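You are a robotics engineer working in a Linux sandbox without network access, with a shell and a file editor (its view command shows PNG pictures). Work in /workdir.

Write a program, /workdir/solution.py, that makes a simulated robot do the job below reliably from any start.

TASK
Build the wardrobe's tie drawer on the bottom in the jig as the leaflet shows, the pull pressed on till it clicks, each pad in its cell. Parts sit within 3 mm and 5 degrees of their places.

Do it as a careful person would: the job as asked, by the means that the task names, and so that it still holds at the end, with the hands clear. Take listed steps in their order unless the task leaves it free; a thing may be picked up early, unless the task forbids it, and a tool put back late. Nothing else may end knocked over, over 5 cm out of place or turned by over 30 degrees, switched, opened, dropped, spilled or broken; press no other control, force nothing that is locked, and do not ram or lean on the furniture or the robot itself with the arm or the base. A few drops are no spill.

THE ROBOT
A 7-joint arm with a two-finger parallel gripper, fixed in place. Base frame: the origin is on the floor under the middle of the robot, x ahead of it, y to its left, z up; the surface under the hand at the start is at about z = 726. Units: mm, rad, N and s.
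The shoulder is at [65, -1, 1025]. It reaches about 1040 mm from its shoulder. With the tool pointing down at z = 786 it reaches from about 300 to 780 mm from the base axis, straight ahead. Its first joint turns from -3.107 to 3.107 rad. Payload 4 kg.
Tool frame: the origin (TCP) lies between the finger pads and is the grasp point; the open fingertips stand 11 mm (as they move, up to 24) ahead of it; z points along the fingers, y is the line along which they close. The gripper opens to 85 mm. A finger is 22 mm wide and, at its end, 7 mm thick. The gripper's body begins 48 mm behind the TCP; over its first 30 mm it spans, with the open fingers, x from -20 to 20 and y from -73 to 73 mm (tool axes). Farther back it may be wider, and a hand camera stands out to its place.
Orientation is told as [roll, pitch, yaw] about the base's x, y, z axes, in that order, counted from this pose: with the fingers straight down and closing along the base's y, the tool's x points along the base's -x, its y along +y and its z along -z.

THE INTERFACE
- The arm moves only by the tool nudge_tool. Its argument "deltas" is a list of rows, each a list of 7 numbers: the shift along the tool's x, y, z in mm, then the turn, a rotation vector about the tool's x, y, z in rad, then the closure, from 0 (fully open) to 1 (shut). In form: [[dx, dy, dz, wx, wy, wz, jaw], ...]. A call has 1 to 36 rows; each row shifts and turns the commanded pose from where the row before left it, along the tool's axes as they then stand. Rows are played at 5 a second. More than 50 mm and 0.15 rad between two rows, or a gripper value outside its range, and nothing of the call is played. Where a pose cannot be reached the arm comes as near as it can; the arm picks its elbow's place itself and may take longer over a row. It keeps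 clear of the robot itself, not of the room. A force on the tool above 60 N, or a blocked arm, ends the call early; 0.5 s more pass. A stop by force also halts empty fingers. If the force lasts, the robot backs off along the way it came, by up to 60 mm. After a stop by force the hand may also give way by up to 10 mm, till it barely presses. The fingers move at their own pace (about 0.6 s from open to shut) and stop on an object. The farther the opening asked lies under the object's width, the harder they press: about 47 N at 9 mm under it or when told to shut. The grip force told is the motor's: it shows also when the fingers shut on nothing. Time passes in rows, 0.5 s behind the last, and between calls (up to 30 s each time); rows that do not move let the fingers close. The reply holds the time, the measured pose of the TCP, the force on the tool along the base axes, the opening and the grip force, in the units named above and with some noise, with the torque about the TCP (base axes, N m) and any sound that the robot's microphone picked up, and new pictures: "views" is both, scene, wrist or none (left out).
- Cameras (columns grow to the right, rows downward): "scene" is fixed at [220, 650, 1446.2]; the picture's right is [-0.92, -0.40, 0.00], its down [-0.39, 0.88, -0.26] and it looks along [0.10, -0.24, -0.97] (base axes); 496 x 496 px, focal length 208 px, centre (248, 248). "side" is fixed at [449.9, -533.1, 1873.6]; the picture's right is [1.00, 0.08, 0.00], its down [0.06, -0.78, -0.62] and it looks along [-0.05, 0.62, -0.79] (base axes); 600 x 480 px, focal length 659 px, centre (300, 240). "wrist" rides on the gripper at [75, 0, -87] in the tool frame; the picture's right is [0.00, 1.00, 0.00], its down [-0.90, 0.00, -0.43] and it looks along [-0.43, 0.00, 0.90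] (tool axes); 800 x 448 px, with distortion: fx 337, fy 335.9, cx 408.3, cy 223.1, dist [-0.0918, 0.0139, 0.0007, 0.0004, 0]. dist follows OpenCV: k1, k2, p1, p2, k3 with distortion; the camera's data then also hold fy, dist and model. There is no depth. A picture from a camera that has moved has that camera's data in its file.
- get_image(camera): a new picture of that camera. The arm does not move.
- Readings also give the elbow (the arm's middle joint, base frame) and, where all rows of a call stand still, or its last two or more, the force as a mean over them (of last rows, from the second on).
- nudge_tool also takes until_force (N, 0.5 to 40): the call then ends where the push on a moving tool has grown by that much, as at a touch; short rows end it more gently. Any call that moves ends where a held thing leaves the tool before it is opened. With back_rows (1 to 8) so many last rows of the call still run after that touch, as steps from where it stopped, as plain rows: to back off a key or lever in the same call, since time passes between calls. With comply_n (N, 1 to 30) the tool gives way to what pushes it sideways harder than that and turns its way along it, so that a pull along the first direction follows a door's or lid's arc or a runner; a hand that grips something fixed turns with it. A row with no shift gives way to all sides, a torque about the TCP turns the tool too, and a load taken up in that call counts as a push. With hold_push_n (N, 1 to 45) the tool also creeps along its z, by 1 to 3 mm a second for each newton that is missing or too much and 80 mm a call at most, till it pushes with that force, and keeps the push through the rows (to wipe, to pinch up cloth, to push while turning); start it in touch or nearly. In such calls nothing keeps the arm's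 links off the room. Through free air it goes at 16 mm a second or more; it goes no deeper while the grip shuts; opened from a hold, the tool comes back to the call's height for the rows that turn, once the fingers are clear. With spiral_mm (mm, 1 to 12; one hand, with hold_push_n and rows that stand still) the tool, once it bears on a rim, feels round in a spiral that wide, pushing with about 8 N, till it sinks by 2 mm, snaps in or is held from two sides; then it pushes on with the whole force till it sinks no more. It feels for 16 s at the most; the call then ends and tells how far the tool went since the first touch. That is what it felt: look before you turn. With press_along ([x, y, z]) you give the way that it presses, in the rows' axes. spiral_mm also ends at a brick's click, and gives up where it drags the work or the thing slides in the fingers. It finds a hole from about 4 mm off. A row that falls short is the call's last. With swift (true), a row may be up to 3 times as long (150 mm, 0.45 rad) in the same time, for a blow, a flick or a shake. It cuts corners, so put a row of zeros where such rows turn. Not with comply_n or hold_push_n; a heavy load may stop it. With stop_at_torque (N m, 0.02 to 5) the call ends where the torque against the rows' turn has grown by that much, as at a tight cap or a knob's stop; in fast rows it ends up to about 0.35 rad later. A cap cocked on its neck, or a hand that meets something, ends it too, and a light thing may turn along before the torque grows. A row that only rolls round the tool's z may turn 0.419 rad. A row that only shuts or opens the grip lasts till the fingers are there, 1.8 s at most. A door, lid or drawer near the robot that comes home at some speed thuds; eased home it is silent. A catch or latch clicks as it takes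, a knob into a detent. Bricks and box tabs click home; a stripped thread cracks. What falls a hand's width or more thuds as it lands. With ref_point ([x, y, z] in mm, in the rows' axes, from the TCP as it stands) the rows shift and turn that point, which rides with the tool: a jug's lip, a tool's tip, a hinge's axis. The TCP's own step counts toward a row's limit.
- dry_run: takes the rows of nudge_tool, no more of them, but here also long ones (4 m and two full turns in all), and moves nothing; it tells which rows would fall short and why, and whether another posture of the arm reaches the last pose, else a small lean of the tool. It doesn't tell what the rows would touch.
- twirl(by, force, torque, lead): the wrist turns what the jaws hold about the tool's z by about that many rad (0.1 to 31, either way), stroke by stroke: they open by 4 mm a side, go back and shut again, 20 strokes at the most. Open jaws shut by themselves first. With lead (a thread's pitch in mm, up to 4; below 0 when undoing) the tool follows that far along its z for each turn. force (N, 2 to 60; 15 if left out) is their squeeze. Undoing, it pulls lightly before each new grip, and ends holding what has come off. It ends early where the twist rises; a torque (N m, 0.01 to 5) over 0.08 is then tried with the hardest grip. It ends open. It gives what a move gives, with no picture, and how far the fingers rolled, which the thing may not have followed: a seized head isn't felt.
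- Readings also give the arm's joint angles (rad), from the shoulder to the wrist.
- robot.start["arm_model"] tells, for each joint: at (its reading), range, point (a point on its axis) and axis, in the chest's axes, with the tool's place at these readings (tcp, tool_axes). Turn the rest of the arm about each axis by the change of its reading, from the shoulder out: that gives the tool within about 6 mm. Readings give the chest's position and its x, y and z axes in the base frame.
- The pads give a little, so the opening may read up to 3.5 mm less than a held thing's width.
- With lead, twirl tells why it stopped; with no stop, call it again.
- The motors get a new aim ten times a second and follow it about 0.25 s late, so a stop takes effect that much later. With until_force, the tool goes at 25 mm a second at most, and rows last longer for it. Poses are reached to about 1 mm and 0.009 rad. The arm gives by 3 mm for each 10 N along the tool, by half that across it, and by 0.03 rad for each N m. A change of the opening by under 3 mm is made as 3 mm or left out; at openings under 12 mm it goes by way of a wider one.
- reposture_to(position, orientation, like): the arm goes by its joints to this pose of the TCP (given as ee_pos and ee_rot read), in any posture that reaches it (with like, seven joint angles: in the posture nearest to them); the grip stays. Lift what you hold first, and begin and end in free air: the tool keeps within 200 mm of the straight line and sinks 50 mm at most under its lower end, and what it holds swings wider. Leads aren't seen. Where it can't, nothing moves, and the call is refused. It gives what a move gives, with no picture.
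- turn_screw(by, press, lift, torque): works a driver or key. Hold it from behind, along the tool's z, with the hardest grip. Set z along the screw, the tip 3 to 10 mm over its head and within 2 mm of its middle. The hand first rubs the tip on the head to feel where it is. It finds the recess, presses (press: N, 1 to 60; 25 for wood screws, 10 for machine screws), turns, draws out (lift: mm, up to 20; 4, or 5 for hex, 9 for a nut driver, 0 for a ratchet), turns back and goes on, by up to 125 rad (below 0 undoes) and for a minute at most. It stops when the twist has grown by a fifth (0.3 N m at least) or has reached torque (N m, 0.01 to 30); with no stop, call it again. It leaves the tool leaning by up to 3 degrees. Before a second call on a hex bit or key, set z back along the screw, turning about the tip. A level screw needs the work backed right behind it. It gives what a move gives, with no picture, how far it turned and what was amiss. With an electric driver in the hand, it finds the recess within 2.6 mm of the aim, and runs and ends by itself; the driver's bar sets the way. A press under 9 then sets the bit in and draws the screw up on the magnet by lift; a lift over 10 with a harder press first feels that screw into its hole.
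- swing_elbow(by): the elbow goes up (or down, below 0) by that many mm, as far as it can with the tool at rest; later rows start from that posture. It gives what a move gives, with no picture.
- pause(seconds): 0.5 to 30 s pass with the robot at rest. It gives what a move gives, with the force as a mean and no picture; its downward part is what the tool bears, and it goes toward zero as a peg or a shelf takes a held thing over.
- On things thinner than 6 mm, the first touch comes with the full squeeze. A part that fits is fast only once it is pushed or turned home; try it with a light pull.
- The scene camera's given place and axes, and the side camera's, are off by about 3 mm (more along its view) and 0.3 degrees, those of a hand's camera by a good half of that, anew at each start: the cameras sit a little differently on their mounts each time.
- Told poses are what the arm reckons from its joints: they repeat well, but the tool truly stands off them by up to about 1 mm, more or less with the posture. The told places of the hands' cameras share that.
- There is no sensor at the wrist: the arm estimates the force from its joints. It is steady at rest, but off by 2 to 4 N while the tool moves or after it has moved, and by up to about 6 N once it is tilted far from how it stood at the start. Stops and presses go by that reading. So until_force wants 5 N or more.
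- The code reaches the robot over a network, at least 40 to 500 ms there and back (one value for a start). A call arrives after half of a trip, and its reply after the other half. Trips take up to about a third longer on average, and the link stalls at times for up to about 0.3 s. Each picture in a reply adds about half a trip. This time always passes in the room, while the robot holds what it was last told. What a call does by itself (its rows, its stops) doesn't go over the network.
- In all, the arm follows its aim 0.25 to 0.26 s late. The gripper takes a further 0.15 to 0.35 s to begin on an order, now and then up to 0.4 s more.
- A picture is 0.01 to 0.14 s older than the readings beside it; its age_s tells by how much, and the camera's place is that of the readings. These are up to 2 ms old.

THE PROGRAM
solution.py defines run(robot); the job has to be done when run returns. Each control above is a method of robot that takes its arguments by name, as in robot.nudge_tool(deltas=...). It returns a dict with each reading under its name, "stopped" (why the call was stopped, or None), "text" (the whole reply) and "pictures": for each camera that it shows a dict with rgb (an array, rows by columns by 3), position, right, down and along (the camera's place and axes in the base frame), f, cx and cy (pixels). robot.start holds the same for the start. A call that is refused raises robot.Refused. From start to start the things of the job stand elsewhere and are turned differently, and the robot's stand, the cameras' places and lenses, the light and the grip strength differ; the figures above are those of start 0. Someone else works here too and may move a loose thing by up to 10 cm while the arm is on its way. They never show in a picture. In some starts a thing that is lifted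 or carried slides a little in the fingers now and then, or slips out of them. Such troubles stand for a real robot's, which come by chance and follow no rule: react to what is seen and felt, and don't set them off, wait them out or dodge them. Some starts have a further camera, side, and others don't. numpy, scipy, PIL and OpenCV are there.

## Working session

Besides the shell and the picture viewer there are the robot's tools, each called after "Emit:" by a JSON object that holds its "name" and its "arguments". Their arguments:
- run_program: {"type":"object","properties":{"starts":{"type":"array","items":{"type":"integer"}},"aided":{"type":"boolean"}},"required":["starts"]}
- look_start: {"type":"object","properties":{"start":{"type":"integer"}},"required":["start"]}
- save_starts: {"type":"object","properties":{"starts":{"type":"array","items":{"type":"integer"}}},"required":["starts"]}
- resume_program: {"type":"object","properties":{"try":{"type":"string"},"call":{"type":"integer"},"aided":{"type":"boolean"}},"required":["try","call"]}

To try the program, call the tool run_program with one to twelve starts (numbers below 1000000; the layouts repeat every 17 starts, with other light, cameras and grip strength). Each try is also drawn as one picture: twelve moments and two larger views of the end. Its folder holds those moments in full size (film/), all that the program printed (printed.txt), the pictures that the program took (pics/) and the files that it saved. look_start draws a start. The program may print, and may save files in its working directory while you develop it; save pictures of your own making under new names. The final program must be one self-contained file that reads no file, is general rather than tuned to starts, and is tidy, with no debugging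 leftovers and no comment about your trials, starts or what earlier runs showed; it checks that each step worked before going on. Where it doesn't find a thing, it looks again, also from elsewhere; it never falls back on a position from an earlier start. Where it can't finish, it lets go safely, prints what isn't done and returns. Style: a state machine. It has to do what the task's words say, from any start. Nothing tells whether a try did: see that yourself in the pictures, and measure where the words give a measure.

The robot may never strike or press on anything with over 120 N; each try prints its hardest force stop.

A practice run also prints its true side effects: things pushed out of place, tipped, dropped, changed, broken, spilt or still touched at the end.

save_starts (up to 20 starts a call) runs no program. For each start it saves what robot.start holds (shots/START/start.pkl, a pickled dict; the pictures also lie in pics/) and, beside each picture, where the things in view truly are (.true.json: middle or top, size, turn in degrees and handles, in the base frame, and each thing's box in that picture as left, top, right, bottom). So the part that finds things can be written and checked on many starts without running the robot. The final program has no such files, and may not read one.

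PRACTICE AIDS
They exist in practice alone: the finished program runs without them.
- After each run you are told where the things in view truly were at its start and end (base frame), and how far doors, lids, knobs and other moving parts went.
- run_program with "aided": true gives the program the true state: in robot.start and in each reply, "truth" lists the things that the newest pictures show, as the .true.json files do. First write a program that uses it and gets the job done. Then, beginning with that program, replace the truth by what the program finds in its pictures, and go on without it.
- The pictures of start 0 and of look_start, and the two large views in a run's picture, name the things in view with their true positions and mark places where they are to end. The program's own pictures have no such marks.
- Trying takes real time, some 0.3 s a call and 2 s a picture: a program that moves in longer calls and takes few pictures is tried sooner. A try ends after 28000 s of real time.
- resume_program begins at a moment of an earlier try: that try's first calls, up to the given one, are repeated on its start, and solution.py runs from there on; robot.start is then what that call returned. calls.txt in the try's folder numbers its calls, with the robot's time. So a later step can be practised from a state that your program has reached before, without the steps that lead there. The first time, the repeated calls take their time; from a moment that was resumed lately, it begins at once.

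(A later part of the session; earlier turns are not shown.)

Emit:
{"name": "run_program", "arguments": {"starts": [68,69,70,71,72,73,74,75,76,77,78,79], "aided": true}}

```text
start 68: the program ran to its end; ended at 265 s after 155 calls; force stops 0; side effects: none; picture: runs/021_start68/film.png
truly, at the start (base frame, mm): drawer side middle [145.0, 583.0, 755.0], turned -45.0 degrees; drawer side middle [110.0, 619.0, 755.0], turned 135.0 degrees; beech drawer back middle [260.0, 679.0, 744.0], turned 147.0 degrees; walnut drawer front middle [39.0, 689.0, 765.0], turned -135.0 degrees; long divider middle [428.0, 301.0, 753.0], turned 45.0 degrees; long divider middle [449.0, 279.0, 753.0], turned 45.0 degrees; short divider middle [470.0, 258.0, 753.0], turned 45.0 degrees; short divider middle [491.0, 237.0, 753.0], turned 45.0 degrees; short divider middle [513.0, 216.0, 753.0], turned 45.0 degrees; watch cushion middle [507.0, 12.0, 737.0], turned -122.0 degrees; watch cushion middle [525.0, 105.0, 737.0], turned -6.0 degrees; watch cushion middle [714.0, 248.0, 737.0], turned -123.0 degrees; ring pad middle [726.0, 412.0, 735.0], turned 148.0 degrees; ring pad middle [403.0, 559.0, 735.0], turned 112.0 degrees; edge pull middle [528.0, 388.0, 725.0], turned -153.0 degrees; drawer bottom middle [290.0, 438.0, 736.0], turned -45.0 degrees
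truly, at the end (base frame, mm): drawer side middle [205.0, 523.0, 761.0], turned -45.0 degrees; drawer side middle [374.0, 353.0, 761.0], turned 135.0 degrees; beech drawer back middle [357.0, 506.0, 765.0], turned 135.0 degrees; walnut drawer front middle [221.0, 369.0, 771.0], turned -45.0 degrees; long divider middle [268.0, 415.0, 759.0], turned 135.0 degrees; long divider middle [449.0, 279.0, 753.0], turned 45.0 degrees; short divider middle [470.0, 258.0, 753.0], turned 45.0 degrees; short divider middle [491.0, 237.0, 753.0], turned 45.0 degrees; short divider middle [513.0, 216.0, 753.0], turned 45.0 degrees; watch cushion middle [507.0, 12.0, 737.0], turned -122.0 degrees; watch cushion middle [525.0, 105.0, 737.0], turned -6.0 degrees; watch cushion middle [714.0, 248.0, 737.0], turned -123.0 degrees; ring pad middle [726.0, 412.0, 735.0], turned 148.0 degrees; ring pad middle [403.0, 559.0, 735.0], turned 112.0 degrees; edge pull middle [528.0, 388.0, 725.0], turned -153.0 degrees; drawer bottom middle [290.0, 438.0, 736.0], turned -45.0 degrees
near long divider: the hand was stopped on its way (forced: the held thing left the tool)
stop after

start 69: the program ran to its end; ended at 478 s after 261 calls; force stops 0; side effects: none; picture: runs/021_start69/film.png
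truly, at the start (base frame, mm): drawer side middle [415.0, 160.0, 755.0], turned -90.0 degrees; drawer side middle [415.0, 210.0, 755.0], turned 90.0 degrees; beech drawer back middle [415.0, 260.0, 759.0], turned -180.0 degrees; walnut drawer front middle [415.0, 310.0, 765.0], turned -180.0 degrees; long divider middle [415.0, -240.0, 753.0], turned 0.0 degrees; long divider middle [415.0, -270.0, 753.0], turned 0.0 degrees; short divider middle [415.0, -300.0, 753.0], turned 0.0 degrees; short divider middle [415.0, -330.0, 753.0], turned 0.0 degrees; short divider middle [415.0, -360.0, 753.0], turned 0.0 degrees; watch cushion middle [279.0, -360.0, 737.0], turned -9.0 degrees; watch cushion middle [293.0, -495.0, 737.0], turned -47.0 degrees; watch cushion middle [396.0, -504.0, 737.0], turned 36.0 degrees; ring pad middle [523.0, -426.0, 735.0], turned 90.0 degrees; ring pad middle [577.0, -296.0, 735.0], turned 88.0 degrees; edge pull middle [584.0, -44.0, 725.0], turned -95.0 degrees; shelf pin pack middle [315.0, -615.0, 733.0], turned -4.0 degrees
truly, at the end (base frame, mm): drawer side middle [414.0, 74.0, 761.0], turned -90.0 degrees; drawer side middle [414.0, -166.0, 761.0], turned 90.0 degrees; beech drawer back middle [510.0, -46.0, 765.0], turned 90.0 degrees; walnut drawer front middle [317.0, -46.0, 771.0], turned -90.0 degrees; long divider middle [429.0, 248.0, 746.0], turned 177.0 degrees; long divider middle [415.0, -270.0, 753.0], turned 0.0 degrees; short divider middle [415.0, -300.0, 753.0], turned 0.0 degrees; short divider middle [415.0, -330.0, 753.0], turned 0.0 degrees; short divider middle [415.0, -360.0, 753.0], turned 0.0 degrees; watch cushion middle [279.0, -360.0, 737.0], turned -9.0 degrees; watch cushion middle [293.0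, -495.0, 737.0], turned -47.0 degrees; watch cushion middle [396.0, -504.0, 737.0], turned 36.0 degrees; ring pad middle [523.0, -426.0, 735.0], turned 90.0 degrees; ring pad middle [577.0, -296.0, 735.0], turned 88.0 degrees; edge pull middle [584.0, -44.0, 725.0], turned -95.0 degrees; drawer bottom middle [415.0, -45.0, 736.0], turned -90.0 degrees
back: the hand was stopped on its way (stopped in row 4: the held thing left the tool; the commanded pose is now the measured one)
near long divider: the hand was stopped on its way (forced: the held thing left the tool)
near long divider: it slipped out of the fingers
near long divider: it slipped out of the fingers
near long divider: it slipped out of the fingers
near long divider: it slipped out of the fingers
near long divider: it slipped out of the fingers
near long divider: the hand did not reach its place
near long divider: the hand did not reach its place
near long divider: the hand did not reach its place
near long divider: the hand did not reach its place
near long divider: the hand did not reach its place
near long divider: the hand did not reach its place
Not done: near long divider, far long divider, left short divider, middle short divider, right short divider, pull, left watch cushion, middle watch cushion, right watch cushion, near ring pad, far ring pad

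start 70: the program ran to its end; ended at 245 s after 134 calls; force stops 0; side effects: none; picture: runs/021_start70/film.png
truly, at the start (base frame, mm): drawer side middle [251.0, 548.0, 755.0], turned -45.0 degrees; drawer side middle [216.0, 583.0, 755.0], turned 135.0 degrees; beech drawer back middle [180.0, 619.0, 759.0], turned -135.0 degrees; walnut drawer front middle [145.0, 654.0, 765.0], turned -135.0 degrees; long divider middle [534.0, 265.0, 753.0], turned 45.0 degrees; long divider middle [555.0, 244.0, 753.0], turned 45.0 degrees; short divider middle [576.0, 223.0, 753.0], turned 45.0 degrees; short divider middle [598.0, 202.0, 753.0], turned 45.0 degrees; short divider middle [619.0, 180.0, 753.0], turned 45.0 degrees; watch cushion middle [645.0, -21.0, 737.0], turned 92.0 degrees; watch cushion middle [764.0, 279.0, 737.0], turned 61.0 degrees; watch cushion middle [633.0, 87.0, 737.0], turned -53.0 degrees; ring pad middle [756.0, 160.0, 735.0], turned 81.0 degrees; ring pad middle [676.0, 358.0, 735.0], turned 50.0 degrees; edge pull middle [307.0, 697.0, 725.0], turned -63.0 degrees; drawer bottom middle [396.0, 403.0, 736.0], turned -45.0 degrees
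truly, at the end (base frame, mm): drawer side middle [311.0, 487.0, 761.0], turned -45.0 degrees; drawer side middle [481.0, 318.0, 761.0], turned 135.0 degrees; beech drawer back middle [464.0, 470.0, 765.0], turned 135.0 degrees; walnut drawer front middle [328.0, 335.0, 771.0], turned -45.0 degrees; long divider middle [534.0, 265.0, 753.0], turned 45.0 degrees; long divider middle [555.0, 244.0, 753.0], turned 45.0 degrees; short divider middle [576.0, 223.0, 753.0], turned 45.0 degrees; short divider middle [598.0, 202.0, 753.0], turned 45.0 degrees; short divider middle [619.0, 180.0, 753.0], turned 45.0 degrees; watch cushion middle [645.0, -21.0, 737.0], turned 92.0 degrees; watch cushion middle [764.0, 279.0, 737.0], turned 61.0 degrees; watch cushion middle [633.0, 87.0, 737.0], turned -53.0 degrees; ring pad middle [756.0, 160.0, 735.0], turned 81.0 degrees; ring pad middle [676.0, 358.0, 735.0], turned 50.0 degrees; edge pull middle [307.0, 697.0, 725.0], turned -63.0 degrees; drawer bottom middle [396.0, 403.0, 736.0], turned -45.0 degrees
back: the hand was stopped on its way (forced: the held thing left the tool)
stop after

start 71: the program ran to its end; ended at 210 s after 120 calls; force stops 0; side effects: none; picture: runs/021_start71/film.png
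truly, at the start (base frame, mm): drawer side middle [465.0, 260.0, 755.0], turned -90.0 degrees; drawer side middle [465.0, 310.0, 755.0], turned 90.0 degrees; beech drawer back middle [469.0, 478.0, 744.0], turned -18.0 degrees; walnut drawer front middle [465.0, 410.0, 765.0], turned -180.0 degrees; long divider middle [465.0, -140.0, 753.0], turned 0.0 degrees; long divider middle [465.0, -170.0, 753.0], turned 0.0 degrees; short divider middle [465.0, -200.0, 753.0], turned 0.0 degrees; short divider middle [465.0, -230.0, 753.0], turned 0.0 degrees; short divider middle [465.0, -260.0, 753.0], turned 0.0 degrees; watch cushion middle [758.0, -252.0, 737.0], turned -102.0 degrees; watch cushion middle [605.0, -347.0, 737.0], turned 84.0 degrees; watch cushion middle [373.0, -400.0, 737.0], turned 72.0 degrees; ring pad middle [628.0, -436.0, 735.0], turned -60.0 degrees; ring pad middle [647.0, -207.0, 735.0], turned -169.0 degrees; edge pull middle [647.0, -98.0, 725.0], turned -68.0 degrees; drawer bottom middle [465.0, 55.0, 736.0], turned -90.0 degrees
truly, at the end (base frame, mm): drawer side middle [465.0, 176.0, 761.0], turned -90.0 degrees; drawer side middle [462.0, 321.0, 749.0], turned -152.0 degrees; beech drawer back middle [469.0, 478.0, 744.0], turned -18.0 degrees; walnut drawer front middle [465.0, 410.0, 765.0], turned -180.0 degrees; long divider middle [465.0, -142.0, 753.0], turned 0.0 degrees; long divider middle [465.0, -170.0, 753.0], turned 0.0 degrees; short divider middle [465.0, -200.0, 753.0], turned 0.0 degrees; short divider middle [465.0, -230.0, 753.0], turned 0.0 degrees; short divider middle [465.0, -260.0, 753.0], turned 0.0 degrees; watch cushion middle [758.0, -252.0, 737.0], turned -102.0 degrees; watch cushion middle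 [605.0, -347.0, 737.0], turned 84.0 degrees; watch cushion middle [373.0, -400.0, 737.0], turned 72.0 degrees; ring pad middle [628.0, -436.0, 735.0], turned -60.0 degrees; ring pad middle [647.0, -207.0, 735.0], turned -169.0 degrees; edge pull middle [647.0, -98.0, 725.0], turned -68.0 degrees; drawer bottom middle [465.0, 55.0, 736.0], turned -90.0 degrees
right side: the hand was stopped on its way (forced: the held thing left the tool)
right side: the hand did not reach its place
right side: the hand did not reach its place
right side: the hand did not reach its place
right side: the hand did not reach its place
right side: the hand did not reach its place
right side: the hand did not reach its place
right side: the hand did not reach its place
right side: the hand did not reach its place
right side: the hand did not reach its place
right side: the hand did not reach its place
Not done: right side, front, back, near long divider, far long divider, left short divider, middle short divider, right short divider, pull, left watch cushion, middle watch cushion, right watch cushion, near ring pad, far ring pad

start 72: the program ran to its end; ended at 243 s after 148 calls; force stops 0; side effects: none; picture: runs/021_start72/film.png
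truly, at the start (base frame, mm): drawer side middle [216.0, 513.0, 755.0], turned -45.0 degrees; drawer side middle [180.0, 548.0, 755.0], turned 135.0 degrees; beech drawer back middle [145.0, 583.0, 759.0], turned -135.0 degrees; walnut drawer front middle [110.0, 619.0, 765.0], turned -135.0 degrees; long divider middle [499.0, 230.0, 753.0], turned 45.0 degrees; long divider middle [520.0, 209.0, 753.0], turned 45.0 degrees; short divider middle [541.0, 187.0, 753.0], turned 45.0 degrees; short divider middle [562.0, 166.0, 753.0], turned 45.0 degrees; short divider middle [583.0, 145.0, 753.0], turned 45.0 degrees; watch cushion middle [617.0, -55.0, 737.0], turned 106.0 degrees; watch cushion middle [458.0, 66.0, 737.0], turned 115.0 degrees; watch cushion middle [539.0, -6.0, 737.0], turned 165.0 degrees; ring pad middle [707.0, 121.0, 735.0], turned -145.0 degrees; ring pad middle [717.0, 303.0, 735.0], turned -130.0 degrees; edge pull middle [464.0, 507.0, 725.0], turned 81.0 degrees; drawer bottom middle [361.0, 368.0, 736.0], turned -45.0 degrees
truly, at the end (base frame, mm): drawer side middle [276.0, 453.0, 761.0], turned -45.0 degrees; drawer side middle [445.0, 283.0, 761.0], turned 135.0 degrees; beech drawer back middle [428.0, 435.0, 765.0], turned 135.0 degrees; walnut drawer front middle [292.0, 300.0, 771.0], turned -45.0 degrees; long divider middle [499.0, 230.0, 753.0], turned 45.0 degrees; long divider middle [520.0, 209.0, 753.0], turned 45.0 degrees; short divider middle [541.0, 187.0, 753.0], turned 45.0 degrees; short divider middle [562.0, 166.0, 753.0], turned 45.0 degrees; short divider middle [583.0, 145.0, 753.0], turned 45.0 degrees; watch cushion middle [617.0, -55.0, 737.0], turned 106.0 degrees; watch cushion middle [458.0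, 66.0, 737.0], turned 115.0 degrees; watch cushion middle [539.0, -6.0, 737.0], turned 165.0 degrees; ring pad middle [707.0, 121.0, 735.0], turned -145.0 degrees; ring pad middle [717.0, 303.0, 735.0], turned -130.0 degrees; edge pull middle [464.0, 507.0, 725.0], turned 81.0 degrees; drawer bottom middle [360.0, 368.0, 736.0], turned -45.0 degrees
back: the hand was stopped on its way (forced: the held thing left the tool)
stop after

start 73: the program ran to its end; ended at 349 s after 214 calls; force stops 0; side effects: none; picture: runs/021_start73/film.png
truly, at the start (base frame, mm): drawer side middle [465.0, 260.0, 755.0], turned -90.0 degrees; drawer side middle [465.0, 310.0, 755.0], turned 90.0 degrees; beech drawer back middle [462.0, 360.0, 759.0], turned -180.0 degrees; walnut drawer front middle [465.0, 410.0, 765.0], turned -180.0 degrees; long divider middle [465.0, -140.0, 753.0], turned 0.0 degrees; long divider middle [465.0, -170.0, 753.0], turned 0.0 degrees; short divider middle [465.0, -200.0, 753.0], turned 0.0 degrees; short divider middle [465.0, -230.0, 753.0], turned 0.0 degrees; short divider middle [465.0, -260.0, 753.0], turned 0.0 degrees; watch cushion middle [521.0, -380.0, 737.0], turned 104.0 degrees; watch cushion middle [659.0, -288.0, 737.0], turned 112.0 degrees; watch cushion middle [298.0, -141.0, 737.0], turned 160.0 degrees; ring pad middle [388.0, -349.0, 735.0], turned 5.0 degrees; ring pad middle [656.0, -31.0, 735.0], turned 71.0 degrees; edge pull middle [639.0, 128.0, 725.0], turned -160.0 degrees; drawer bottom middle [465.0, 55.0, 736.0], turned -90.0 degrees
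truly, at the end (base frame, mm): drawer side middle [465.0, 175.0, 761.0], turned -90.0 degrees; drawer side middle [466.0, -65.0, 761.0], turned 90.0 degrees; beech drawer back middle [561.0, 55.0, 765.0], turned 90.0 degrees; walnut drawer front middle [369.0, 55.0, 771.0], turned -90.0 degrees; long divider middle [434.0, 55.0, 759.0], turned 90.0 degrees; long divider middle [496.0, 56.0, 759.0], turned -90.0 degrees; short divider middle [465.0, -200.0, 753.0], turned 0.0 degrees; short divider middle [465.0, -230.0, 753.0], turned 0.0 degrees; short divider middle [465.0, -260.0, 753.0], turned 0.0 degrees; watch cushion middle [521.0, -380.0, 737.0], turned 104.0 degrees; watch cushion middle [659.0, -288.0, 737.0], turned 112.0 degrees; watch cushion middle [298.0, -141.0, 737.0], turned 160.0 degrees; ring pad middle [388.0, -349.0, 735.0], turned 5.0 degrees; ring pad middle [656.0, -31.0, 735.0], turned 71.0 degrees; edge pull middle [639.0, 128.0, 725.0], turned -160.0 degrees; drawer bottom middle [465.0, 55.0, 736.0], turned -90.0 degrees
far long divider: the hand was stopped on its way (forced: the held thing left the tool)
stop after

start 74: the program ran to its end; ended at 301 s after 145 calls; force stops 0; side effects: none; picture: runs/021_start74/film.png
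truly, at the start (base frame, mm): drawer side middle [251.0, 477.0, 755.0], turned -45.0 degrees; drawer side middle [216.0, 513.0, 755.0], turned 135.0 degrees; beech drawer back middle [180.0, 548.0, 759.0], turned -135.0 degrees; walnut drawer front middle [145.0, 583.0, 765.0], turned -135.0 degrees; long divider middle [534.0, 194.0, 753.0], turned 45.0 degrees; long divider middle [555.0, 173.0, 753.0], turned 45.0 degrees; short divider middle [576.0, 152.0, 753.0], turned 45.0 degrees; short divider middle [598.0, 131.0, 753.0], turned 45.0 degrees; short divider middle [619.0, 110.0, 753.0], turned 45.0 degrees; watch cushion middle [630.0, -3.0, 737.0], turned 13.0 degrees; watch cushion middle [691.0, -73.0, 737.0], turned -144.0 degrees; watch cushion middle [505.0, 8.0, 737.0], turned 114.0 degrees; ring pad middle [738.0, 11.0, 735.0], turned -175.0 degrees; ring pad middle [790.0, 94.0, 735.0], turned -124.0 degrees; edge pull middle [686.0, 311.0, 725.0], turned -75.0 degrees; drawer bottom middle [396.0, 332.0, 736.0], turned -45.0 degrees
truly, at the end (base frame, mm): drawer side middle [311.0, 417.0, 761.0], turned -45.0 degrees; drawer side middle [481.0, 247.0, 761.0], turned 135.0 degrees; beech drawer back middle [464.0, 400.0, 765.0], turned 135.0 degrees; walnut drawer front middle [328.0, 264.0, 771.0], turned -45.0 degrees; long divider middle [534.0, 194.0, 753.0], turned 45.0 degrees; long divider middle [555.0, 173.0, 753.0], turned 45.0 degrees; short divider middle [576.0, 152.0, 753.0], turned 45.0 degrees; short divider middle [598.0, 131.0, 753.0], turned 45.0 degrees; short divider middle [619.0, 110.0, 753.0], turned 45.0 degrees; watch cushion middle [630.0, -3.0, 737.0], turned 13.0 degrees; watch cushion middle [691.0, -73.0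, 737.0], turned -144.0 degrees; watch cushion middle [505.0, 8.0, 737.0], turned 114.0 degrees; ring pad middle [738.0, 11.0, 735.0], turned -175.0 degrees; ring pad middle [790.0, 94.0, 735.0], turned -124.0 degrees; edge pull middle [686.0, 311.0, 725.0], turned -75.0 degrees; drawer bottom middle [396.0, 332.0, 736.0], turned -45.0 degrees
back: the hand was stopped on its way (forced: the held thing left the tool)
stop after

start 75: the program ran to its end; ended at 422 s after 280 calls; force stops 0; side effects: none; picture: runs/021_start75/film.png
truly, at the start (base frame, mm): drawer side middle [251.0, 548.0, 755.0], turned -45.0 degrees; drawer side middle [216.0, 583.0, 755.0], turned 135.0 degrees; beech drawer back middle [180.0, 619.0, 759.0], turned -135.0 degrees; walnut drawer front middle [145.0, 654.0, 765.0], turned -135.0 degrees; long divider middle [534.0, 265.0, 753.0], turned 45.0 degrees; long divider middle [555.0, 244.0, 753.0], turned 45.0 degrees; short divider middle [576.0, 223.0, 753.0], turned 45.0 degrees; short divider middle [598.0, 202.0, 753.0], turned 45.0 degrees; short divider middle [619.0, 180.0, 753.0], turned 45.0 degrees; watch cushion middle [659.0, 115.0, 737.0], turned 135.0 degrees; watch cushion middle [569.0, 43.0, 737.0], turned 174.0 degrees; watch cushion middle [673.0, 377.0, 737.0], turned -24.0 degrees; ring pad middle [773.0, 193.0, 735.0], turned 44.0 degrees; ring pad middle [796.0, 388.0, 735.0], turned 13.0 degrees; edge pull middle [446.0, 594.0, 725.0], turned 7.0 degrees; drawer bottom middle [396.0, 403.0, 736.0], turned -45.0 degrees
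truly, at the end (base frame, mm): drawer side middle [311.0, 488.0, 761.0], turned -45.0 degrees; drawer side middle [480.0, 319.0, 761.0], turned 135.0 degrees; beech drawer back middle [463.0, 472.0, 765.0], turned 135.0 degrees; walnut drawer front middle [327.0, 336.0, 771.0], turned -45.0 degrees; long divider middle [374.0, 382.0, 759.0], turned 135.0 degrees; long divider middle [417.0, 426.0, 759.0], turned 135.0 degrees; short divider middle [354.0, 446.0, 759.0], turned 45.0 degrees; short divider middle [598.0, 202.0, 753.0], turned 45.0 degrees; short divider middle [619.0, 180.0, 753.0], turned 45.0 degrees; watch cushion middle [659.0, 115.0, 737.0], turned 135.0 degrees; watch cushion middle [569.0, 43.0, 737.0], turned 174.0 degrees; watch cushion middle [673.0, 377.0, 737.0], turned -24.0 degrees; ring pad middle [773.0, 193.0, 735.0], turned 44.0 degrees; ring pad middle [796.0, 388.0, 735.0], turned 13.0 degrees; edge pull middle [446.0, 594.0, 725.0], turned 7.0 degrees; drawer bottom middle [396.0, 403.0, 736.0], turned -45.0 degrees
left side: the hand was stopped on its way (stopped in row 4: the held thing left the tool; the commanded pose is now the measured one)
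front: the hand was stopped on its way (stopped in row 1: the held thing left the tool; the commanded pose is now the measured one)
left short divider: the hand was stopped on its way (forced: the held thing left the tool)
stop after

start 76: the program ran to its end; ended at 303 s after 101 calls; force stops 0; side effects: none; picture: runs/021_start76/film.png
truly, at the start (base frame, mm): drawer side middle [415.0, 210.0, 755.0], turned -90.0 degrees; drawer side middle [415.0, 260.0, 755.0], turned 90.0 degrees; beech drawer back middle [415.0, 310.0, 759.0], turned -180.0 degrees; walnut drawer front middle [415.0, 360.0, 765.0], turned -180.0 degrees; long divider middle [415.0, -190.0, 753.0], turned 0.0 degrees; long divider middle [415.0, -220.0, 753.0], turned 0.0 degrees; short divider middle [415.0, -250.0, 753.0], turned 0.0 degrees; short divider middle [415.0, -280.0, 753.0], turned 0.0 degrees; short divider middle [415.0, -310.0, 753.0], turned 0.0 degrees; watch cushion middle [300.0, -417.0, 737.0], turned 37.0 degrees; watch cushion middle [253.0, -122.0, 737.0], turned -40.0 degrees; watch cushion middle [408.0, -428.0, 737.0], turned 81.0 degrees; ring pad middle [579.0, -431.0, 735.0], turned 154.0 degrees; ring pad middle [593.0, 72.0, 735.0], turned 74.0 degrees; edge pull middle [572.0, -294.0, 725.0], turned 46.0 degrees; drawer bottom middle [415.0, 5.0, 736.0], turned -90.0 degrees
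truly, at the end (base frame, mm): drawer side middle [418.0, -203.0, 777.0], turned -90.0 degrees; drawer side middle [415.0, 260.0, 755.0], turned 90.0 degrees; beech drawer back middle [415.0, 310.0, 759.0], turned -180.0 degrees; walnut drawer front middle [415.0, 360.0, 765.0], turned -180.0 degrees; long divider middle [415.0, -190.0, 753.0], turned 0.0 degrees; long divider middle [415.0, -220.0, 753.0], turned 0.0 degrees; short divider middle [415.0, -250.0, 753.0], turned 0.0 degrees; short divider middle [415.0, -280.0, 753.0], turned 0.0 degrees; short divider middle [415.0, -310.0, 753.0], turned 0.0 degrees; watch cushion middle [300.0, -417.0, 737.0], turned 37.0 degrees; watch cushion middle [253.0, -122.0, 737.0], turned -40.0 degrees; watch cushion middle [408.0, -428.0, 737.0], turned 81.0 degrees; ring pad middle [579.0, -431.0, 735.0], turned 154.0 degrees; ring pad middle [593.0, 72.0, 735.0], turned 74.0 degrees; edge pull middle [572.0, -294.0, 725.0], turned 46.0 degrees; drawer bottom middle [415.0, 5.0, 736.0], turned -90.0 degrees
left side: the hand was stopped on its way (forced: the held thing left the tool)
left side: it slipped out of the fingers
left side: it slipped out of the fingers
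left side: it slipped out of the fingers
left side: it slipped out of the fingers
left side: it slipped out of the fingers
Not done: left side, right side, front, back, near long divider, far long divider, left short divider, middle short divider, right short divider, pull, left watch cushion, middle watch cushion, right watch cushion, near ring pad, far ring pad

start 77: the program ran to its end; ended at 255 s after 146 calls; force stops 0; side effects: none; picture: runs/021_start77/film.png
truly, at the start (base frame, mm): drawer side middle [465.0, 310.0, 755.0], turned -90.0 degrees; drawer side middle [465.0, 360.0, 755.0], turned 90.0 degrees; beech drawer back middle [518.0, 275.0, 744.0], turned -2.0 degrees; walnut drawer front middle [465.0, 460.0, 765.0], turned -180.0 degrees; long divider middle [465.0, -90.0, 753.0], turned 0.0 degrees; long divider middle [465.0, -120.0, 753.0], turned 0.0 degrees; short divider middle [465.0, -150.0, 753.0], turned 0.0 degrees; short divider middle [465.0, -180.0, 753.0], turned 0.0 degrees; short divider middle [465.0, -210.0, 753.0], turned 0.0 degrees; watch cushion middle [357.0, -315.0, 737.0], turned -82.0 degrees; watch cushion middle [473.0, -333.0, 737.0], turned -176.0 degrees; watch cushion middle [625.0, -178.0, 737.0], turned -170.0 degrees; ring pad middle [611.0, -355.0, 735.0], turned 154.0 degrees; ring pad middle [643.0, 27.0, 735.0], turned 63.0 degrees; edge pull middle [635.0, 183.0, 725.0], turned 75.0 degrees; drawer bottom middle [465.0, 105.0, 736.0], turned -90.0 degrees
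truly, at the end (base frame, mm): drawer side middle [465.0, 225.0, 761.0], turned -90.0 degrees; drawer side middle [465.0, -15.0, 761.0], turned 90.0 degrees; beech drawer back middle [561.0, 105.0, 765.0], turned 90.0 degrees; walnut drawer front middle [369.0, 105.0, 771.0], turned -90.0 degrees; long divider middle [465.0, -90.0, 753.0], turned 0.0 degrees; long divider middle [465.0, -120.0, 753.0], turned 0.0 degrees; short divider middle [465.0, -150.0, 753.0], turned 0.0 degrees; short divider middle [465.0, -180.0, 753.0], turned 0.0 degrees; short divider middle [465.0, -210.0, 753.0], turned 0.0 degrees; watch cushion middle [357.0, -315.0, 737.0], turned -82.0 degrees; watch cushion middle [473.0, -333.0, 737.0], turned -176.0 degrees; watch cushion middle [625.0, -178.0, 737.0], turned -170.0 degrees; ring pad middle [611.0, -355.0, 735.0], turned 154.0 degrees; ring pad middle [643.0, 27.0, 735.0], turned 63.0 degrees; edge pull middle [635.0, 183.0, 725.0], turned 75.0 degrees; drawer bottom middle [465.0, 105.0, 736.0], turned -90.0 degrees
back: the hand was stopped on its way (forced: the held thing left the tool)
stop after

start 78: the program ran to its end; ended at 367 s after 179 calls; force stops 0; side effects: none; picture: runs/021_start78/film.png
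truly, at the start (base frame, mm): drawer side middle [415.0, 260.0, 755.0], turned -90.0 degrees; drawer side middle [415.0, 310.0, 755.0], turned 90.0 degrees; beech drawer back middle [415.0, 360.0, 759.0], turned -180.0 degrees; walnut drawer front middle [415.0, 410.0, 765.0], turned -180.0 degrees; long divider middle [415.0, -140.0, 753.0], turned 0.0 degrees; long divider middle [415.0, -170.0, 753.0], turned 0.0 degrees; short divider middle [415.0, -200.0, 753.0], turned 0.0 degrees; short divider middle [415.0, -230.0, 753.0], turned 0.0 degrees; short divider middle [415.0, -260.0, 753.0], turned 0.0 degrees; watch cushion middle [392.0, -405.0, 737.0], turned -85.0 degrees; watch cushion middle [291.0, -326.0, 737.0], turned -122.0 degrees; watch cushion middle [693.0, -178.0, 737.0], turned -15.0 degrees; ring pad middle [507.0, -340.0, 735.0], turned -138.0 degrees; ring pad middle [590.0, -147.0, 735.0], turned -51.0 degrees; edge pull middle [583.0, 278.0, 725.0], turned -140.0 degrees; drawer bottom middle [415.0, 55.0, 736.0], turned -90.0 degrees
truly, at the end (base frame, mm): drawer side middle [415.0, 175.0, 761.0], turned -90.0 degrees; drawer side middle [415.0, -65.0, 761.0], turned 90.0 degrees; beech drawer back middle [512.0, 55.0, 765.0], turned 90.0 degrees; walnut drawer front middle [319.0, 55.0, 771.0], turned -90.0 degrees; long divider middle [415.0, -140.0, 753.0], turned 0.0 degrees; long divider middle [415.0, -170.0, 753.0], turned 0.0 degrees; short divider middle [415.0, -200.0, 753.0], turned 0.0 degrees; short divider middle [415.0, -230.0, 753.0], turned 0.0 degrees; short divider middle [415.0, -260.0, 753.0], turned 0.0 degrees; watch cushion middle [392.0, -405.0, 737.0], turned -85.0 degrees; watch cushion middle [291.0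, -326.0, 737.0], turned -122.0 degrees; watch cushion middle [693.0, -178.0, 737.0], turned -15.0 degrees; ring pad middle [507.0, -340.0, 735.0], turned -138.0 degrees; ring pad middle [590.0, -147.0, 735.0], turned -51.0 degrees; edge pull middle [583.0, 278.0, 725.0], turned -140.0 degrees; drawer bottom middle [415.0, 55.0, 736.0], turned -90.0 degrees
back: the hand was stopped on its way (forced: the held thing left the tool)
stop after

start 79: the program ran to its end; ended at 438 s after 236 calls; force stops 0; side effects: none; picture: runs/021_start79/film.png
truly, at the start (base frame, mm): drawer side middle [145.0, 583.0, 755.0], turned -45.0 degrees; drawer side middle [110.0, 619.0, 755.0], turned 135.0 degrees; beech drawer back middle [74.0, 654.0, 759.0], turned -135.0 degrees; walnut drawer front middle [39.0, 689.0, 765.0], turned -135.0 degrees; long divider middle [428.0, 301.0, 753.0], turned 45.0 degrees; long divider middle [449.0, 279.0, 753.0], turned 45.0 degrees; short divider middle [470.0, 258.0, 753.0], turned 45.0 degrees; short divider middle [491.0, 237.0, 753.0], turned 45.0 degrees; short divider middle [513.0, 216.0, 753.0], turned 45.0 degrees; watch cushion middle [479.0, 65.0, 737.0], turned -141.0 degrees; watch cushion middle [553.0, 167.0, 737.0], turned 96.0 degrees; watch cushion middle [626.0, 355.0, 737.0], turned -42.0 degrees; ring pad middle [590.0, 33.0, 735.0], turned 140.0 degrees; ring pad middle [280.0, 675.0, 735.0], turned -127.0 degrees; edge pull middle [407.0, 565.0, 725.0], turned 81.0 degrees; drawer bottom middle [290.0, 438.0, 736.0], turned -45.0 degrees
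truly, at the end (base frame, mm): drawer side middle [205.0, 523.0, 761.0], turned -45.0 degrees; drawer side middle [374.0, 353.0, 761.0], turned 135.0 degrees; beech drawer back middle [358.0, 506.0, 765.0], turned 135.0 degrees; walnut drawer front middle [222.0, 370.0, 771.0], turned -45.0 degrees; long divider middle [268.0, 416.0, 759.0], turned 135.0 degrees; long divider middle [311.0, 461.0, 759.0], turned -45.0 degrees; short divider middle [470.0, 258.0, 753.0], turned 45.0 degrees; short divider middle [491.0, 237.0, 753.0], turned 45.0 degrees; short divider middle [513.0, 216.0, 753.0], turned 45.0 degrees; watch cushion middle [479.0, 65.0, 737.0], turned -141.0 degrees; watch cushion middle [553.0, 167.0, 737.0], turned 96.0 degrees; watch cushion middle [626.0, 355.0, 737.0], turned -42.0 degrees; ring pad middle [590.0, 33.0, 735.0], turned 140.0 degrees; ring pad middle [280.0, 675.0, 735.0], turned -127.0 degrees; edge pull middle [407.0, 565.0, 725.0], turned 81.0 degrees; drawer bottom middle [290.0, 438.0, 736.0], turned -45.0 degrees
far long divider: the hand was stopped on its way (forced: the held thing left the tool)
far long divider: it slipped out of the fingers
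far long divider: it slipped out of the fingers
stop after
```

```bash
cd /workdir; for s in 68 70 72 73 74 75 77 78 79; do echo "$s: $(sed -n '/FORCED/,$p' runs/021_start$s/notes.txt | grep -E '^(##|SALVAGE)' | awk '{if($1=="##")printf "%s ",$2; else printf "[%s w%s] ",$2,$3}' | sed 's/check_grip.*//')"; done; for s in 69 76; do echo == $s; sed -n '/FORCED/,$p' runs/021_start$s/notes.txt | awk '/^## salvage/{p=1;n++} /^## find_fallen/{p=0} p&&n<=3' | cut -c1-175 | head -44; done
```

```text
68: recover approach grasp 
70: recover find_fallen salvage [-28.4 w12] put_back approach grasp 
72: recover find_fallen salvage [-28.4 w12] put_back approach grasp 
73: recover find_fallen salvage [-2.8 w36] set_down find_fallen salvage [-10.9 w6] put_back approach grasp 
74: recover find_fallen salvage [-28.9 w12] put_back approach grasp 
75: recover find_fallen salvage [-13.1 w6] put_back approach grasp 
77: recover find_fallen salvage [-17.7 w12] put_back approach grasp 
78: recover find_fallen salvage [-12.2 w48] set_down find_fallen salvage [-13.0 w12] put_back approach grasp 
79: recover find_fallen salvage [6.8 w36] recover find_fallen salvage [-1.2 w36] recover find_fallen salvage [-3.3 w36] set_down find_fallen salvage [-10.9 w6] put_back approach grasp 
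== 69
## salvage near long divider
SALVAGE -4.2 36 52 (-0.81 21.16 4.00 | -90.72 -29.06 27.59) (8.84 7.79 26.25 | 167.63 54.23 1.89) [  0. -18.  21.]
  t=281.1 [ 6.3 10.5 85.8] yaw -144.2 [-3.6 -2.7] off [-0.1 -0.7 -0.4] F [0. 0. 1.] M [-0.12  0.05  0.1 ] op 52.4 0.0  
  t=284.0 [ 8.4  7.4 25.6] yaw -144.2 [-3.5 -2.7] off [-0.5 -0.4 -0.7] F [-1.  0.  0.] M [-0.02 -0.07 -0.04] op 52.4 0.1 {'until_force': 7} 
  t=285.6 [ 8.1  8.8 27.8] yaw -144.1 [-3.1 -2.5] off [-0.8  1.   1.5] F [-3.  2.  4.] M [ 0.1  -0.07 -0.03] op 0.0 29.9  
  t=287.9 [ 8.7  7.3 61.9] yaw -144.1 [-3.3 -2.6] off [-0.2 -0.5 -0.4] F [ 1.  2. -2.] M [-0.27  0.2  -0.11] op 0.0 30.1  
  t=289.5 [  8.8   7.2 108.9] yaw -144.1 [-3.3 -2.6] off [-0.1 -0.6 -0.4] F [0. 0. 0.] M [-0.09  0.12 -0.17] op 0.0 30.6  
TROUBLE it slipped out of the fingers
## recover near long divider
  t=290.3 [  8.8   7.1 108.7] yaw -144.1 [-3.4 -2.7] off [-0.1 -0.7 -0.6] F [0. 0. 0.] M [-0.12  0.12 -0.17] op 0.0 31.3  
DROP (-0.31 20.82 87.02 | -90.95 -29.29 27.41)
  t=291.4 [  8.8   7.1 108.7] yaw -144.1 [-3.4 -2.7] off [-0.1 -0.7 -0.6] F [0. 0. 0.] M [-0.1   0.12 -0.17] op 5.9 0.1  
  t=292.4 [  7.2   9.5 138.7] yaw -144.1 [-3.3 -2.6] off [-0.5  0.  -0.5] F [-0.  1. -1.] M [-0.12 -0.16 -0.02] op 5.9 0.0  
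## salvage near long divider
SALVAGE -2.6 36 52 (3.87 11.15 2.30 | -93.46 -34.20 29.14) (24.92 9.31 25.75 | 162.14 58.67 4.10) [-15. -18.  21.]
  t=312.2 [19.7 15.1 84.5] yaw -140.2 [-6.3 -5.2] off [ 0.1 -0.6 -0.7] F [ 2.  1. -2.] M [-0.24  0.33  0.05] op 52.1 0.1  
  t=315.1 [24.8  8.8 25.2] yaw -140.2 [-6.3 -5.2] off [-0.2 -0.5 -0.6] F [ 1.  1. -2.] M [-0.29  0.1   0.1 ] op 52.1 0.0 {'until_force': 7} 
  t=316.6 [24.7 10.1 28. ] yaw -140.3 [-6.2 -5.1] off [-0.3  0.8  2.2] F [-1.  1.  5.] M [-0.13  0.08 -0.01] op 0.0 30.9  
  t=319.0 [25.1  8.8 62.3] yaw -140.3 [-6.3 -5.2] off [ 0.1 -0.5  0.5] F [ 1.  0. -1.] M [-0.03  0.01 -0.17] op 0.0 31.3  
  t=320.7 [ 25.4   8.5 111.1] yaw -140.3 [-6.3 -5.2] off [ 0.4 -0.8  0.4] F [ 0.  1. -0.] M [-0.1   0.01 -0.14] op 0.0 31.5  
TROUBLE it slipped out of the fingers
## recover near long divider
  t=321.5 [ 25.4   8.5 110.9] yaw -140.3 [-6.5 -5.2] off [ 0.4 -0.8  0.2] F [ 0.  1. -0.] M [-0.11 -0.03 -0.13] op 0.0 31.1  
DROP (4.66 10.58 87.98 | -93.81 -34.17 29.12)
  t=323.0 [ 25.4   8.5 110.9] yaw -140.3 [-6.5 -5.2] off [ 0.4 -0.8  0.2] F [-0.  2. -0.] M [-0.1  -0.04 -0.14] op 5.9 0.0  
  t=323.9 [ 22.2  12.4 140. ] yaw -140.2 [-6.3 -5.2] off [-0.1 -0.1 -0.4] F [ 0.  0. -2.] M [-0.24 -0.06 -0.12] op 5.9 0.1  
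## salvage near long divider
SALVAGE -3.3 36 52 (3.72 10.67 2.85 | -89.80 -32.39 29.67) (2.56 -11.59 25.00 | 165.96 59.26 2.07) [ 15. -18.  21.]
  t=343.2 [-0.1 -8.8 84.6] yaw -140.9 [-3.6 -2.7] off [ 0.  -0.4 -0.3] F [ 1.  1. -0.] M [-0.16  0.08  0.07] op 52.4 0.0  
  t=346.2 [  2.9 -12.3  25.3] yaw -140.9 [-3.6 -2.7] off [ 0.4 -0.7  0.3] F [ 0. -1. -0.] M [0.08 0.02 0.07] op 52.4 0.0 {'until_force': 7} 
  t=347.5 [ 1.1 -9.7 28.3] yaw -140.7 [-2.9 -2.4] off [-1.4  1.9  3.3] F [-3.  4.  5.] M [-0.27 -0.03  0.05] op 0.0 31.0  
  t=349.9 [  3.  -12.3  61.5] yaw -140.8 [-3.3 -2.6] off [ 0.5 -0.7  0.5] F [-1.  0. -2.] M [-0.09 -0.21 -0.16] op 0.0 30.5  
  t=351.6 [  2.8 -12.6 110.5] yaw -140.8 [-3.3 -2.6] off [ 0.3 -1.   0.4] F [ 0.  1. -1.] M [-0.24 -0.05 -0.14] op 0.0 30.3  
TROUBLE it slipped out of the fingers
## recover near long divider
  t=352.4 [  2.7 -12.6 110.3] yaw -140.8 [-3.3 -2.6] off [ 0.2 -1.   0.2] F [ 0.  1. -1.] M [-0.24 -0.04 -0.14] op 0.0 30.8  
DROP (4.06 9.69 87.82 | -90.03 -32.29 29.65)
  t=353.6 [  2.7 -12.7 110.3] yaw -140.8 [-3.3 -2.6] off [ 0.2 -1.1  0.2] F [ 0.  1. -1.] M [-0.26 -0.05 -0.15] op 5.9 0.0  
  t=354.6 [  1.7 -10.7 140.7] yaw -140.9 [-3.3 -2.5] off [ 0.5 -0.7  0.6] F [ 0.  1. -2.] M [-0.23 -0.05 -0.05] op 5.9 0.1  
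== 76
## salvage left side
SALVAGE -10.3 48 64 (-74.89 -10.26 9.36 | -67.13 64.66 -68.62) (-99.95 -11.45 24.15 | 122.28 128.23 4.48) [ 0. 24. 16.]
  t=69.9 [-104.2  -12.1   83.5] yaw -87.4 [-0.  -4.1] off [-0.1 -0.4 -0.5] F [1. 0. 0.] M [0.06 0.12 0.13] op 64.4 0.0  
  t=72.9 [-99.2 -11.2  23.8] yaw -87.4 [-0.  -4.1] off [ 0.8  0.3 -0.3] F [-1.  0.  0.] M [-0.16 -0.1  -0.02] op 64.4 0.0 {'until_force': 7} 
  t=74.7 [-99.4 -11.1  24.2] yaw -87.4 [ 0.1 -4. ] off [0.6 0.4 0.1] F [ 0. -0.  4.] M [-0.17 -0.01  0.05] op 48.4 42.3  
  t=77.2 [-99.8 -11.3  60.3] yaw -87.3 [ 0.1 -4. ] off [0.2 0.2 0.2] F [ 1.  0. -1.] M [ 0.03 -0.18 -0.01] op 48.4 42.8  
  t=79.1 [-99.9 -11.  109.1] yaw -87.4 [ 0.1 -4. ] off [ 0.1  0.5 -0. ] F [ 1.  1. -2.] M [-0.08 -0.06 -0.09] op 48.4 42.4  
## set_down left side
  t=85.4 [202.7  -0.1  78. ] yaw 90.3 [ 0.5 -0.1] off [-0.3  0.2  0.9] F [ 1.  1. -1.] M [-0.11  0.1   0.03] op 48.4 42.6  
  t=87.5 [203.6   0.8  55.1] yaw 90.3 [ 0.4 -0.1] off [ 0.6  1.1 11. ] F [ 1. -0. -1.] M [-0.04  0.04  0.02] op 48.4 42.6 {'until_force': 7} stopped in row 7: the force on the
  t=88.7 [203.6   0.8  55.1] yaw 90.3 [ 0.4 -0.1] off [0.6 1.1 0. ] F [ 0.  0. -1.] M [0.03 0.01 0.02] op 64.0 0.1  
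  t=89.8 [203.    0.8  85.2] yaw 90.4 [ 0.5 -0.2] off [-0.   1.4  0.1] F [ 1.  0. -0.] M [ 0.03 -0.05  0.06] op 64.0 0.0  
## salvage left side
SALVAGE -6.2 12 29 (144.47 5.96 2.81 | -0.03 0.03 90.03) (144.47 5.97 17.31 | 127.22 127.30 -0.05) [ 0.  0. 14.]
  t=119.6 [143.9   7.5  76.8] yaw -90.1 [-0.3  0. ] off [-0.6  1.5 -0.5] F [ 0.  1. -0.] M [-0.1   0.09  0.01] op 28.8 0.1  
  t=122.9 [144.9   7.4  23.3] yaw -90.2 [-0.2  0. ] off [0.4 1.4 6. ] F [0. 0. 1.] M [-0.2  -0.14  0.08] op 28.8 0.0 {'until_force': 7} stopped in row 10: the force on the too
  t=123.7 [144.5   7.   25.8] yaw -90.2 [-0.2  0. ] off [-0.4 -0.4 -0.5] F [ 1.  1. -0.] M [-0.1   0.13 -0.13] op 28.8 0.2  
  t=125.2 [144.5   7.1  25.9] yaw -89.7 [-0.2 -0. ] off [-0.4 -0.3 -0.4] F [ 1.  1. -0.] M [-0.03  0.08 -0.09] op 0.0 34.0  
  t=127.6 [144.5   7.3  62. ] yaw -89.7 [-0.2 -0. ] off [-0.4 -0.1 -0.3] F [ 0.  0. -2.] M [ 0.   -0.25  0.06] op 0.0 34.8  
  t=130.2 [144.1   7.  161.9] yaw -89.7 [-0.2 -0. ] off [-0.8 -0.3 -0.5] F [ 1.  0. -1.] M [-0.15  0.05 -0.03] op 0.0 34.2  
TROUBLE it slipped out of the fingers
## recover left side
  t=131.1 [144.1   7.1 162. ] yaw -89.7 [-0.2 -0. ] off [-0.8 -0.2 -0.4] F [ 1.  0. -1.] M [-0.16  0.07 -0.04] op 0.0 34.4  
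DROP (144.09 6.11 139.01 | -0.18 0.18 90.31)
  t=132.3 [144.2   7.1 161.9] yaw -89.7 [-0.2 -0. ] off [-0.7 -0.2 -0.5] F [ 1.  0. -0.] M [-0.14  0.05 -0.04] op 6.0 0.1  
  t=133.4 [144.5   7.5 191.8] yaw -89.7 [-0.2 -0. ] off [-0.4 -0.  -0.6] F [ 1. -0. -0.] M [0.17 0.07 0.03] op 6.0 0.1  
## approach left side
grips [63.2, 63.4, 70.2, 76.0, 76.2] (144.47 5.96 2.81 | -0.03 0.03 90.03)
  t=139.9 [144.5 -11.6  64. ] yaw 90.1 [-0.1 -0.1] off [ 0.   0.4 -1.3] F [ 1.  1. -1.] M [-0.07  0.04  0.18] op 24.8 0.0  
  view 18
measure [('(-0.15 3.74 -0.06 | 0.00 0.00 -2.89)', array([0.  , 0.05])), ('(-0.02 1.56 -0.02 | 0.00 -0.00 179.53)', array([0.  , 0.03]))]
## salvage left side
SALVAGE -7.6 12 29 (37.52 106.48 3.34 | -0.05 -0.00 -179.98) (37.53 106.48 17.84 | 180.00 0.04 -0.05) [ 0.  0. 14.]
  t=166.8 [ 36.9 106.6  76.8] yaw -179.8 [0.1 0.1] off [-0.7  0.1 -1. ] F [1. 0. 0.] M [-0.11 -0.09  0.07] op 29.6 0.0  
  t=170.1 [ 37.3 106.2  23.3] yaw -179.8 [-0.  0.] off [-0.2 -0.3  5.5] F [1. 0. 1.] M [-0.11  0.05  0.23] op 29.6 0.4 {'until_force': 7} stopped in row 10: the force on the t
  t=170.9 [ 37.3 106.3  25.5] yaw -179.8 [0.2 0.1] off [-0.   0.1 -0.8] F [-0.  1. -0.] M [-0.2 -0.1  0.1] op 29.6 0.0  
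  t=172.2 [ 37.3 106.4  25.6] yaw -179.8 [0.2 0.1] off [-0.   0.2 -0.7] F [-0.  1. -1.] M [-0.21 -0.1   0.1 ] op 0.0 35.1  
  t=174.6 [ 37.3 106.7  62. ] yaw -179.7 [0.2 0.1] off [-0.   0.5 -0.3] F [ 2. -0. -2.] M [0.16 0.15 0.04] op 0.0 34.7  
  t=177.3 [ 37.1 105.9 161. ] yaw -179.8 [0.2 0.1] off [-0.2 -0.3 -0.2] F [ 1. -0. -2.] M [ 0.19 -0.04  0.09] op 0.0 34.6  
TROUBLE it slipped out of the fingers
## recover left side
  t=178.1 [ 37.  105.8 160.9] yaw -179.8 [0.2 0.1] off [-0.3 -0.4 -0.3] F [ 0. -0. -2.] M [ 0.16 -0.05  0.08] op 0.0 34.4  
DROP (37.20 105.82 138.73 | -0.18 0.27 -179.77)
  t=179.3 [ 37.  105.8 160.9] yaw -179.8 [0.2 0.1] off [-0.3 -0.4 -0.3] F [ 0. -0. -2.] M [ 0.19 -0.06  0.07] op 6.0 0.1  
```

```bash
cd /workdir && sed -n '/FORCED/,$p' runs/021_start71/notes.txt | awk '/^## salvage/{p=1;n++} p' | cut -c1-185 | head -26; grep -c . runs/021_start71/calls.txt; tail -5 runs/021_start71/calls.txt | cut -c1-300
```

```text
## salvage right side
SALVAGE -11.0 48 64 (-37.81 -5.26 5.85 | 68.82 69.65 69.03) (-61.81 -5.33 22.35 | 127.09 127.47 0.00) [ 0. 24. 16.]
  t=99.8 [-61.9  -5.3  82.3] yaw -89.8 [-0.2 -0.2] off [-0.  -0.  -0.1] F [-1.  1.  1.] M [-0.28 -0.16 -0.04] op 63.9 0.0  
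  t=103.2 [-61.9  -4.9  24.3] yaw -89.8 [-0.2 -0.1] off [-0.   0.4  1.9] F [-1. -0.  3.] M [ 0.11 -0.05 -0.2 ] op 63.9 0.0 {'until_force': 7} stopped in row 10: the force on the tool ch
  t=104.0 [-61.8  -4.8  28. ] yaw -89.8 [-0.1 -0.1] off [0.1 0.1 0.7] F [-0. -0.  1.] M [ 0.12  0.09 -0.24] op 63.9 0.0  
  t=105.9 [-61.7  -5.1  28. ] yaw -89.7 [-0.2 -0.2] off [ 0.2 -0.2  0.7] F [-0. -1.  2.] M [ 0.12  0.18 -0.28] op 48.0 50.2  
  t=108.4 [-61.7  -5.1  63.6] yaw -89.8 [-0.2 -0.2] off [ 0.2 -0.2  0.3] F [-1. -0. -2.] M [ 0.07 -0.04 -0.19] op 48.0 51.0  
  t=110.3 [-61.9  -5.5 113.7] yaw -89.8 [-0.1 -0.2] off [ 0.  -0.6  0.5] F [-1.  0. -1.] M [-0.1  -0.07 -0.2 ] op 48.0 50.5  
## set_down right side
  t=116.3 [203.1  -1.5  82.5] yaw 89.9 [-0.2 -0.1] off [ 0.1 -1.2 -0.7] F [-0. -0. -0.] M [-0.05  0.06  0.02] op 48.0 50.8  
  t=118.5 [202.9  -1.   57.8] yaw 90.0 [-0.2 -0.1] off [-0.1 -0.7  7.6] F [-0. -1.  2.] M [ 0.1   0.2  -0.13] op 48.0 50.4 {'until_force': 7} stopped in row 7: the force on the tool cha
  t=119.7 [202.9  -0.9  57.9] yaw 90.0 [-0.2 -0.1] off [-0.1 -0.6  0.1] F [-0. -0.  1.] M [-0.08  0.   -0.15] op 63.9 0.1  
  t=120.8 [203.1  -1.   88.3] yaw 90.0 [-0.1 -0.1] off [ 0.1 -1.   0.5] F [ 0. -0.  1.] M [-0.07  0.13 -0.1 ] op 63.9 0.0  
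## find_fallen right side
  t=127.0 [185.5 -49.1 189. ] yaw -110.5 [23.8 -8.8] off [ 0.1 -1.  -0.5] F [-3.  1.  1.] M [-0.08 -0.16 -0.18] op 84.9 0.1  
  view 18
  t=129.1 [ 72.4 -66.3 189.4] yaw -110.5 [23.8 -8.9] off [-0.1 -1.  -0.1] F [-0.  1.  1.] M [-0.23  0.04 -0.03] op 84.9 0.1  
  view 19
  t=131.4 [ 259.8 -136.   188.5] yaw -110.5 [23.8 -8.7] off [-0.5 -1.8 -1. ] F [-2. -1.  2.] M [-0.06 -0.04  0.  ] op 84.9 0.1  
  view 20
  t=133.6 [209.2  16.8 189.1] yaw -110.6 [23.7 -8.8] off [-0.3 -0.8 -0.4] F [-1.  0.  2.] M [-0.05  0.09  0.04] op 84.9 0.0  
  view 21
FALLEN [203.   0.   0.]
candidate 2.28 (178.65 1.83 36.50 | 68.52 -69.80 -68.60)
## salvage right side
SALVAGE -15.6 12 40 (178.65 1.83 36.50 | 68.52 -69.80 -68.60) (183.56 1.99 46.47 | 96.91 97.58 44.48) [0. 0. 6.]
120
116 205.3 s nudge_tool
117 206.2 s nudge_tool
118 207.2 s nudge_tool
119 208.2 s nudge_tool
120 210.2 s nudge_tool
```

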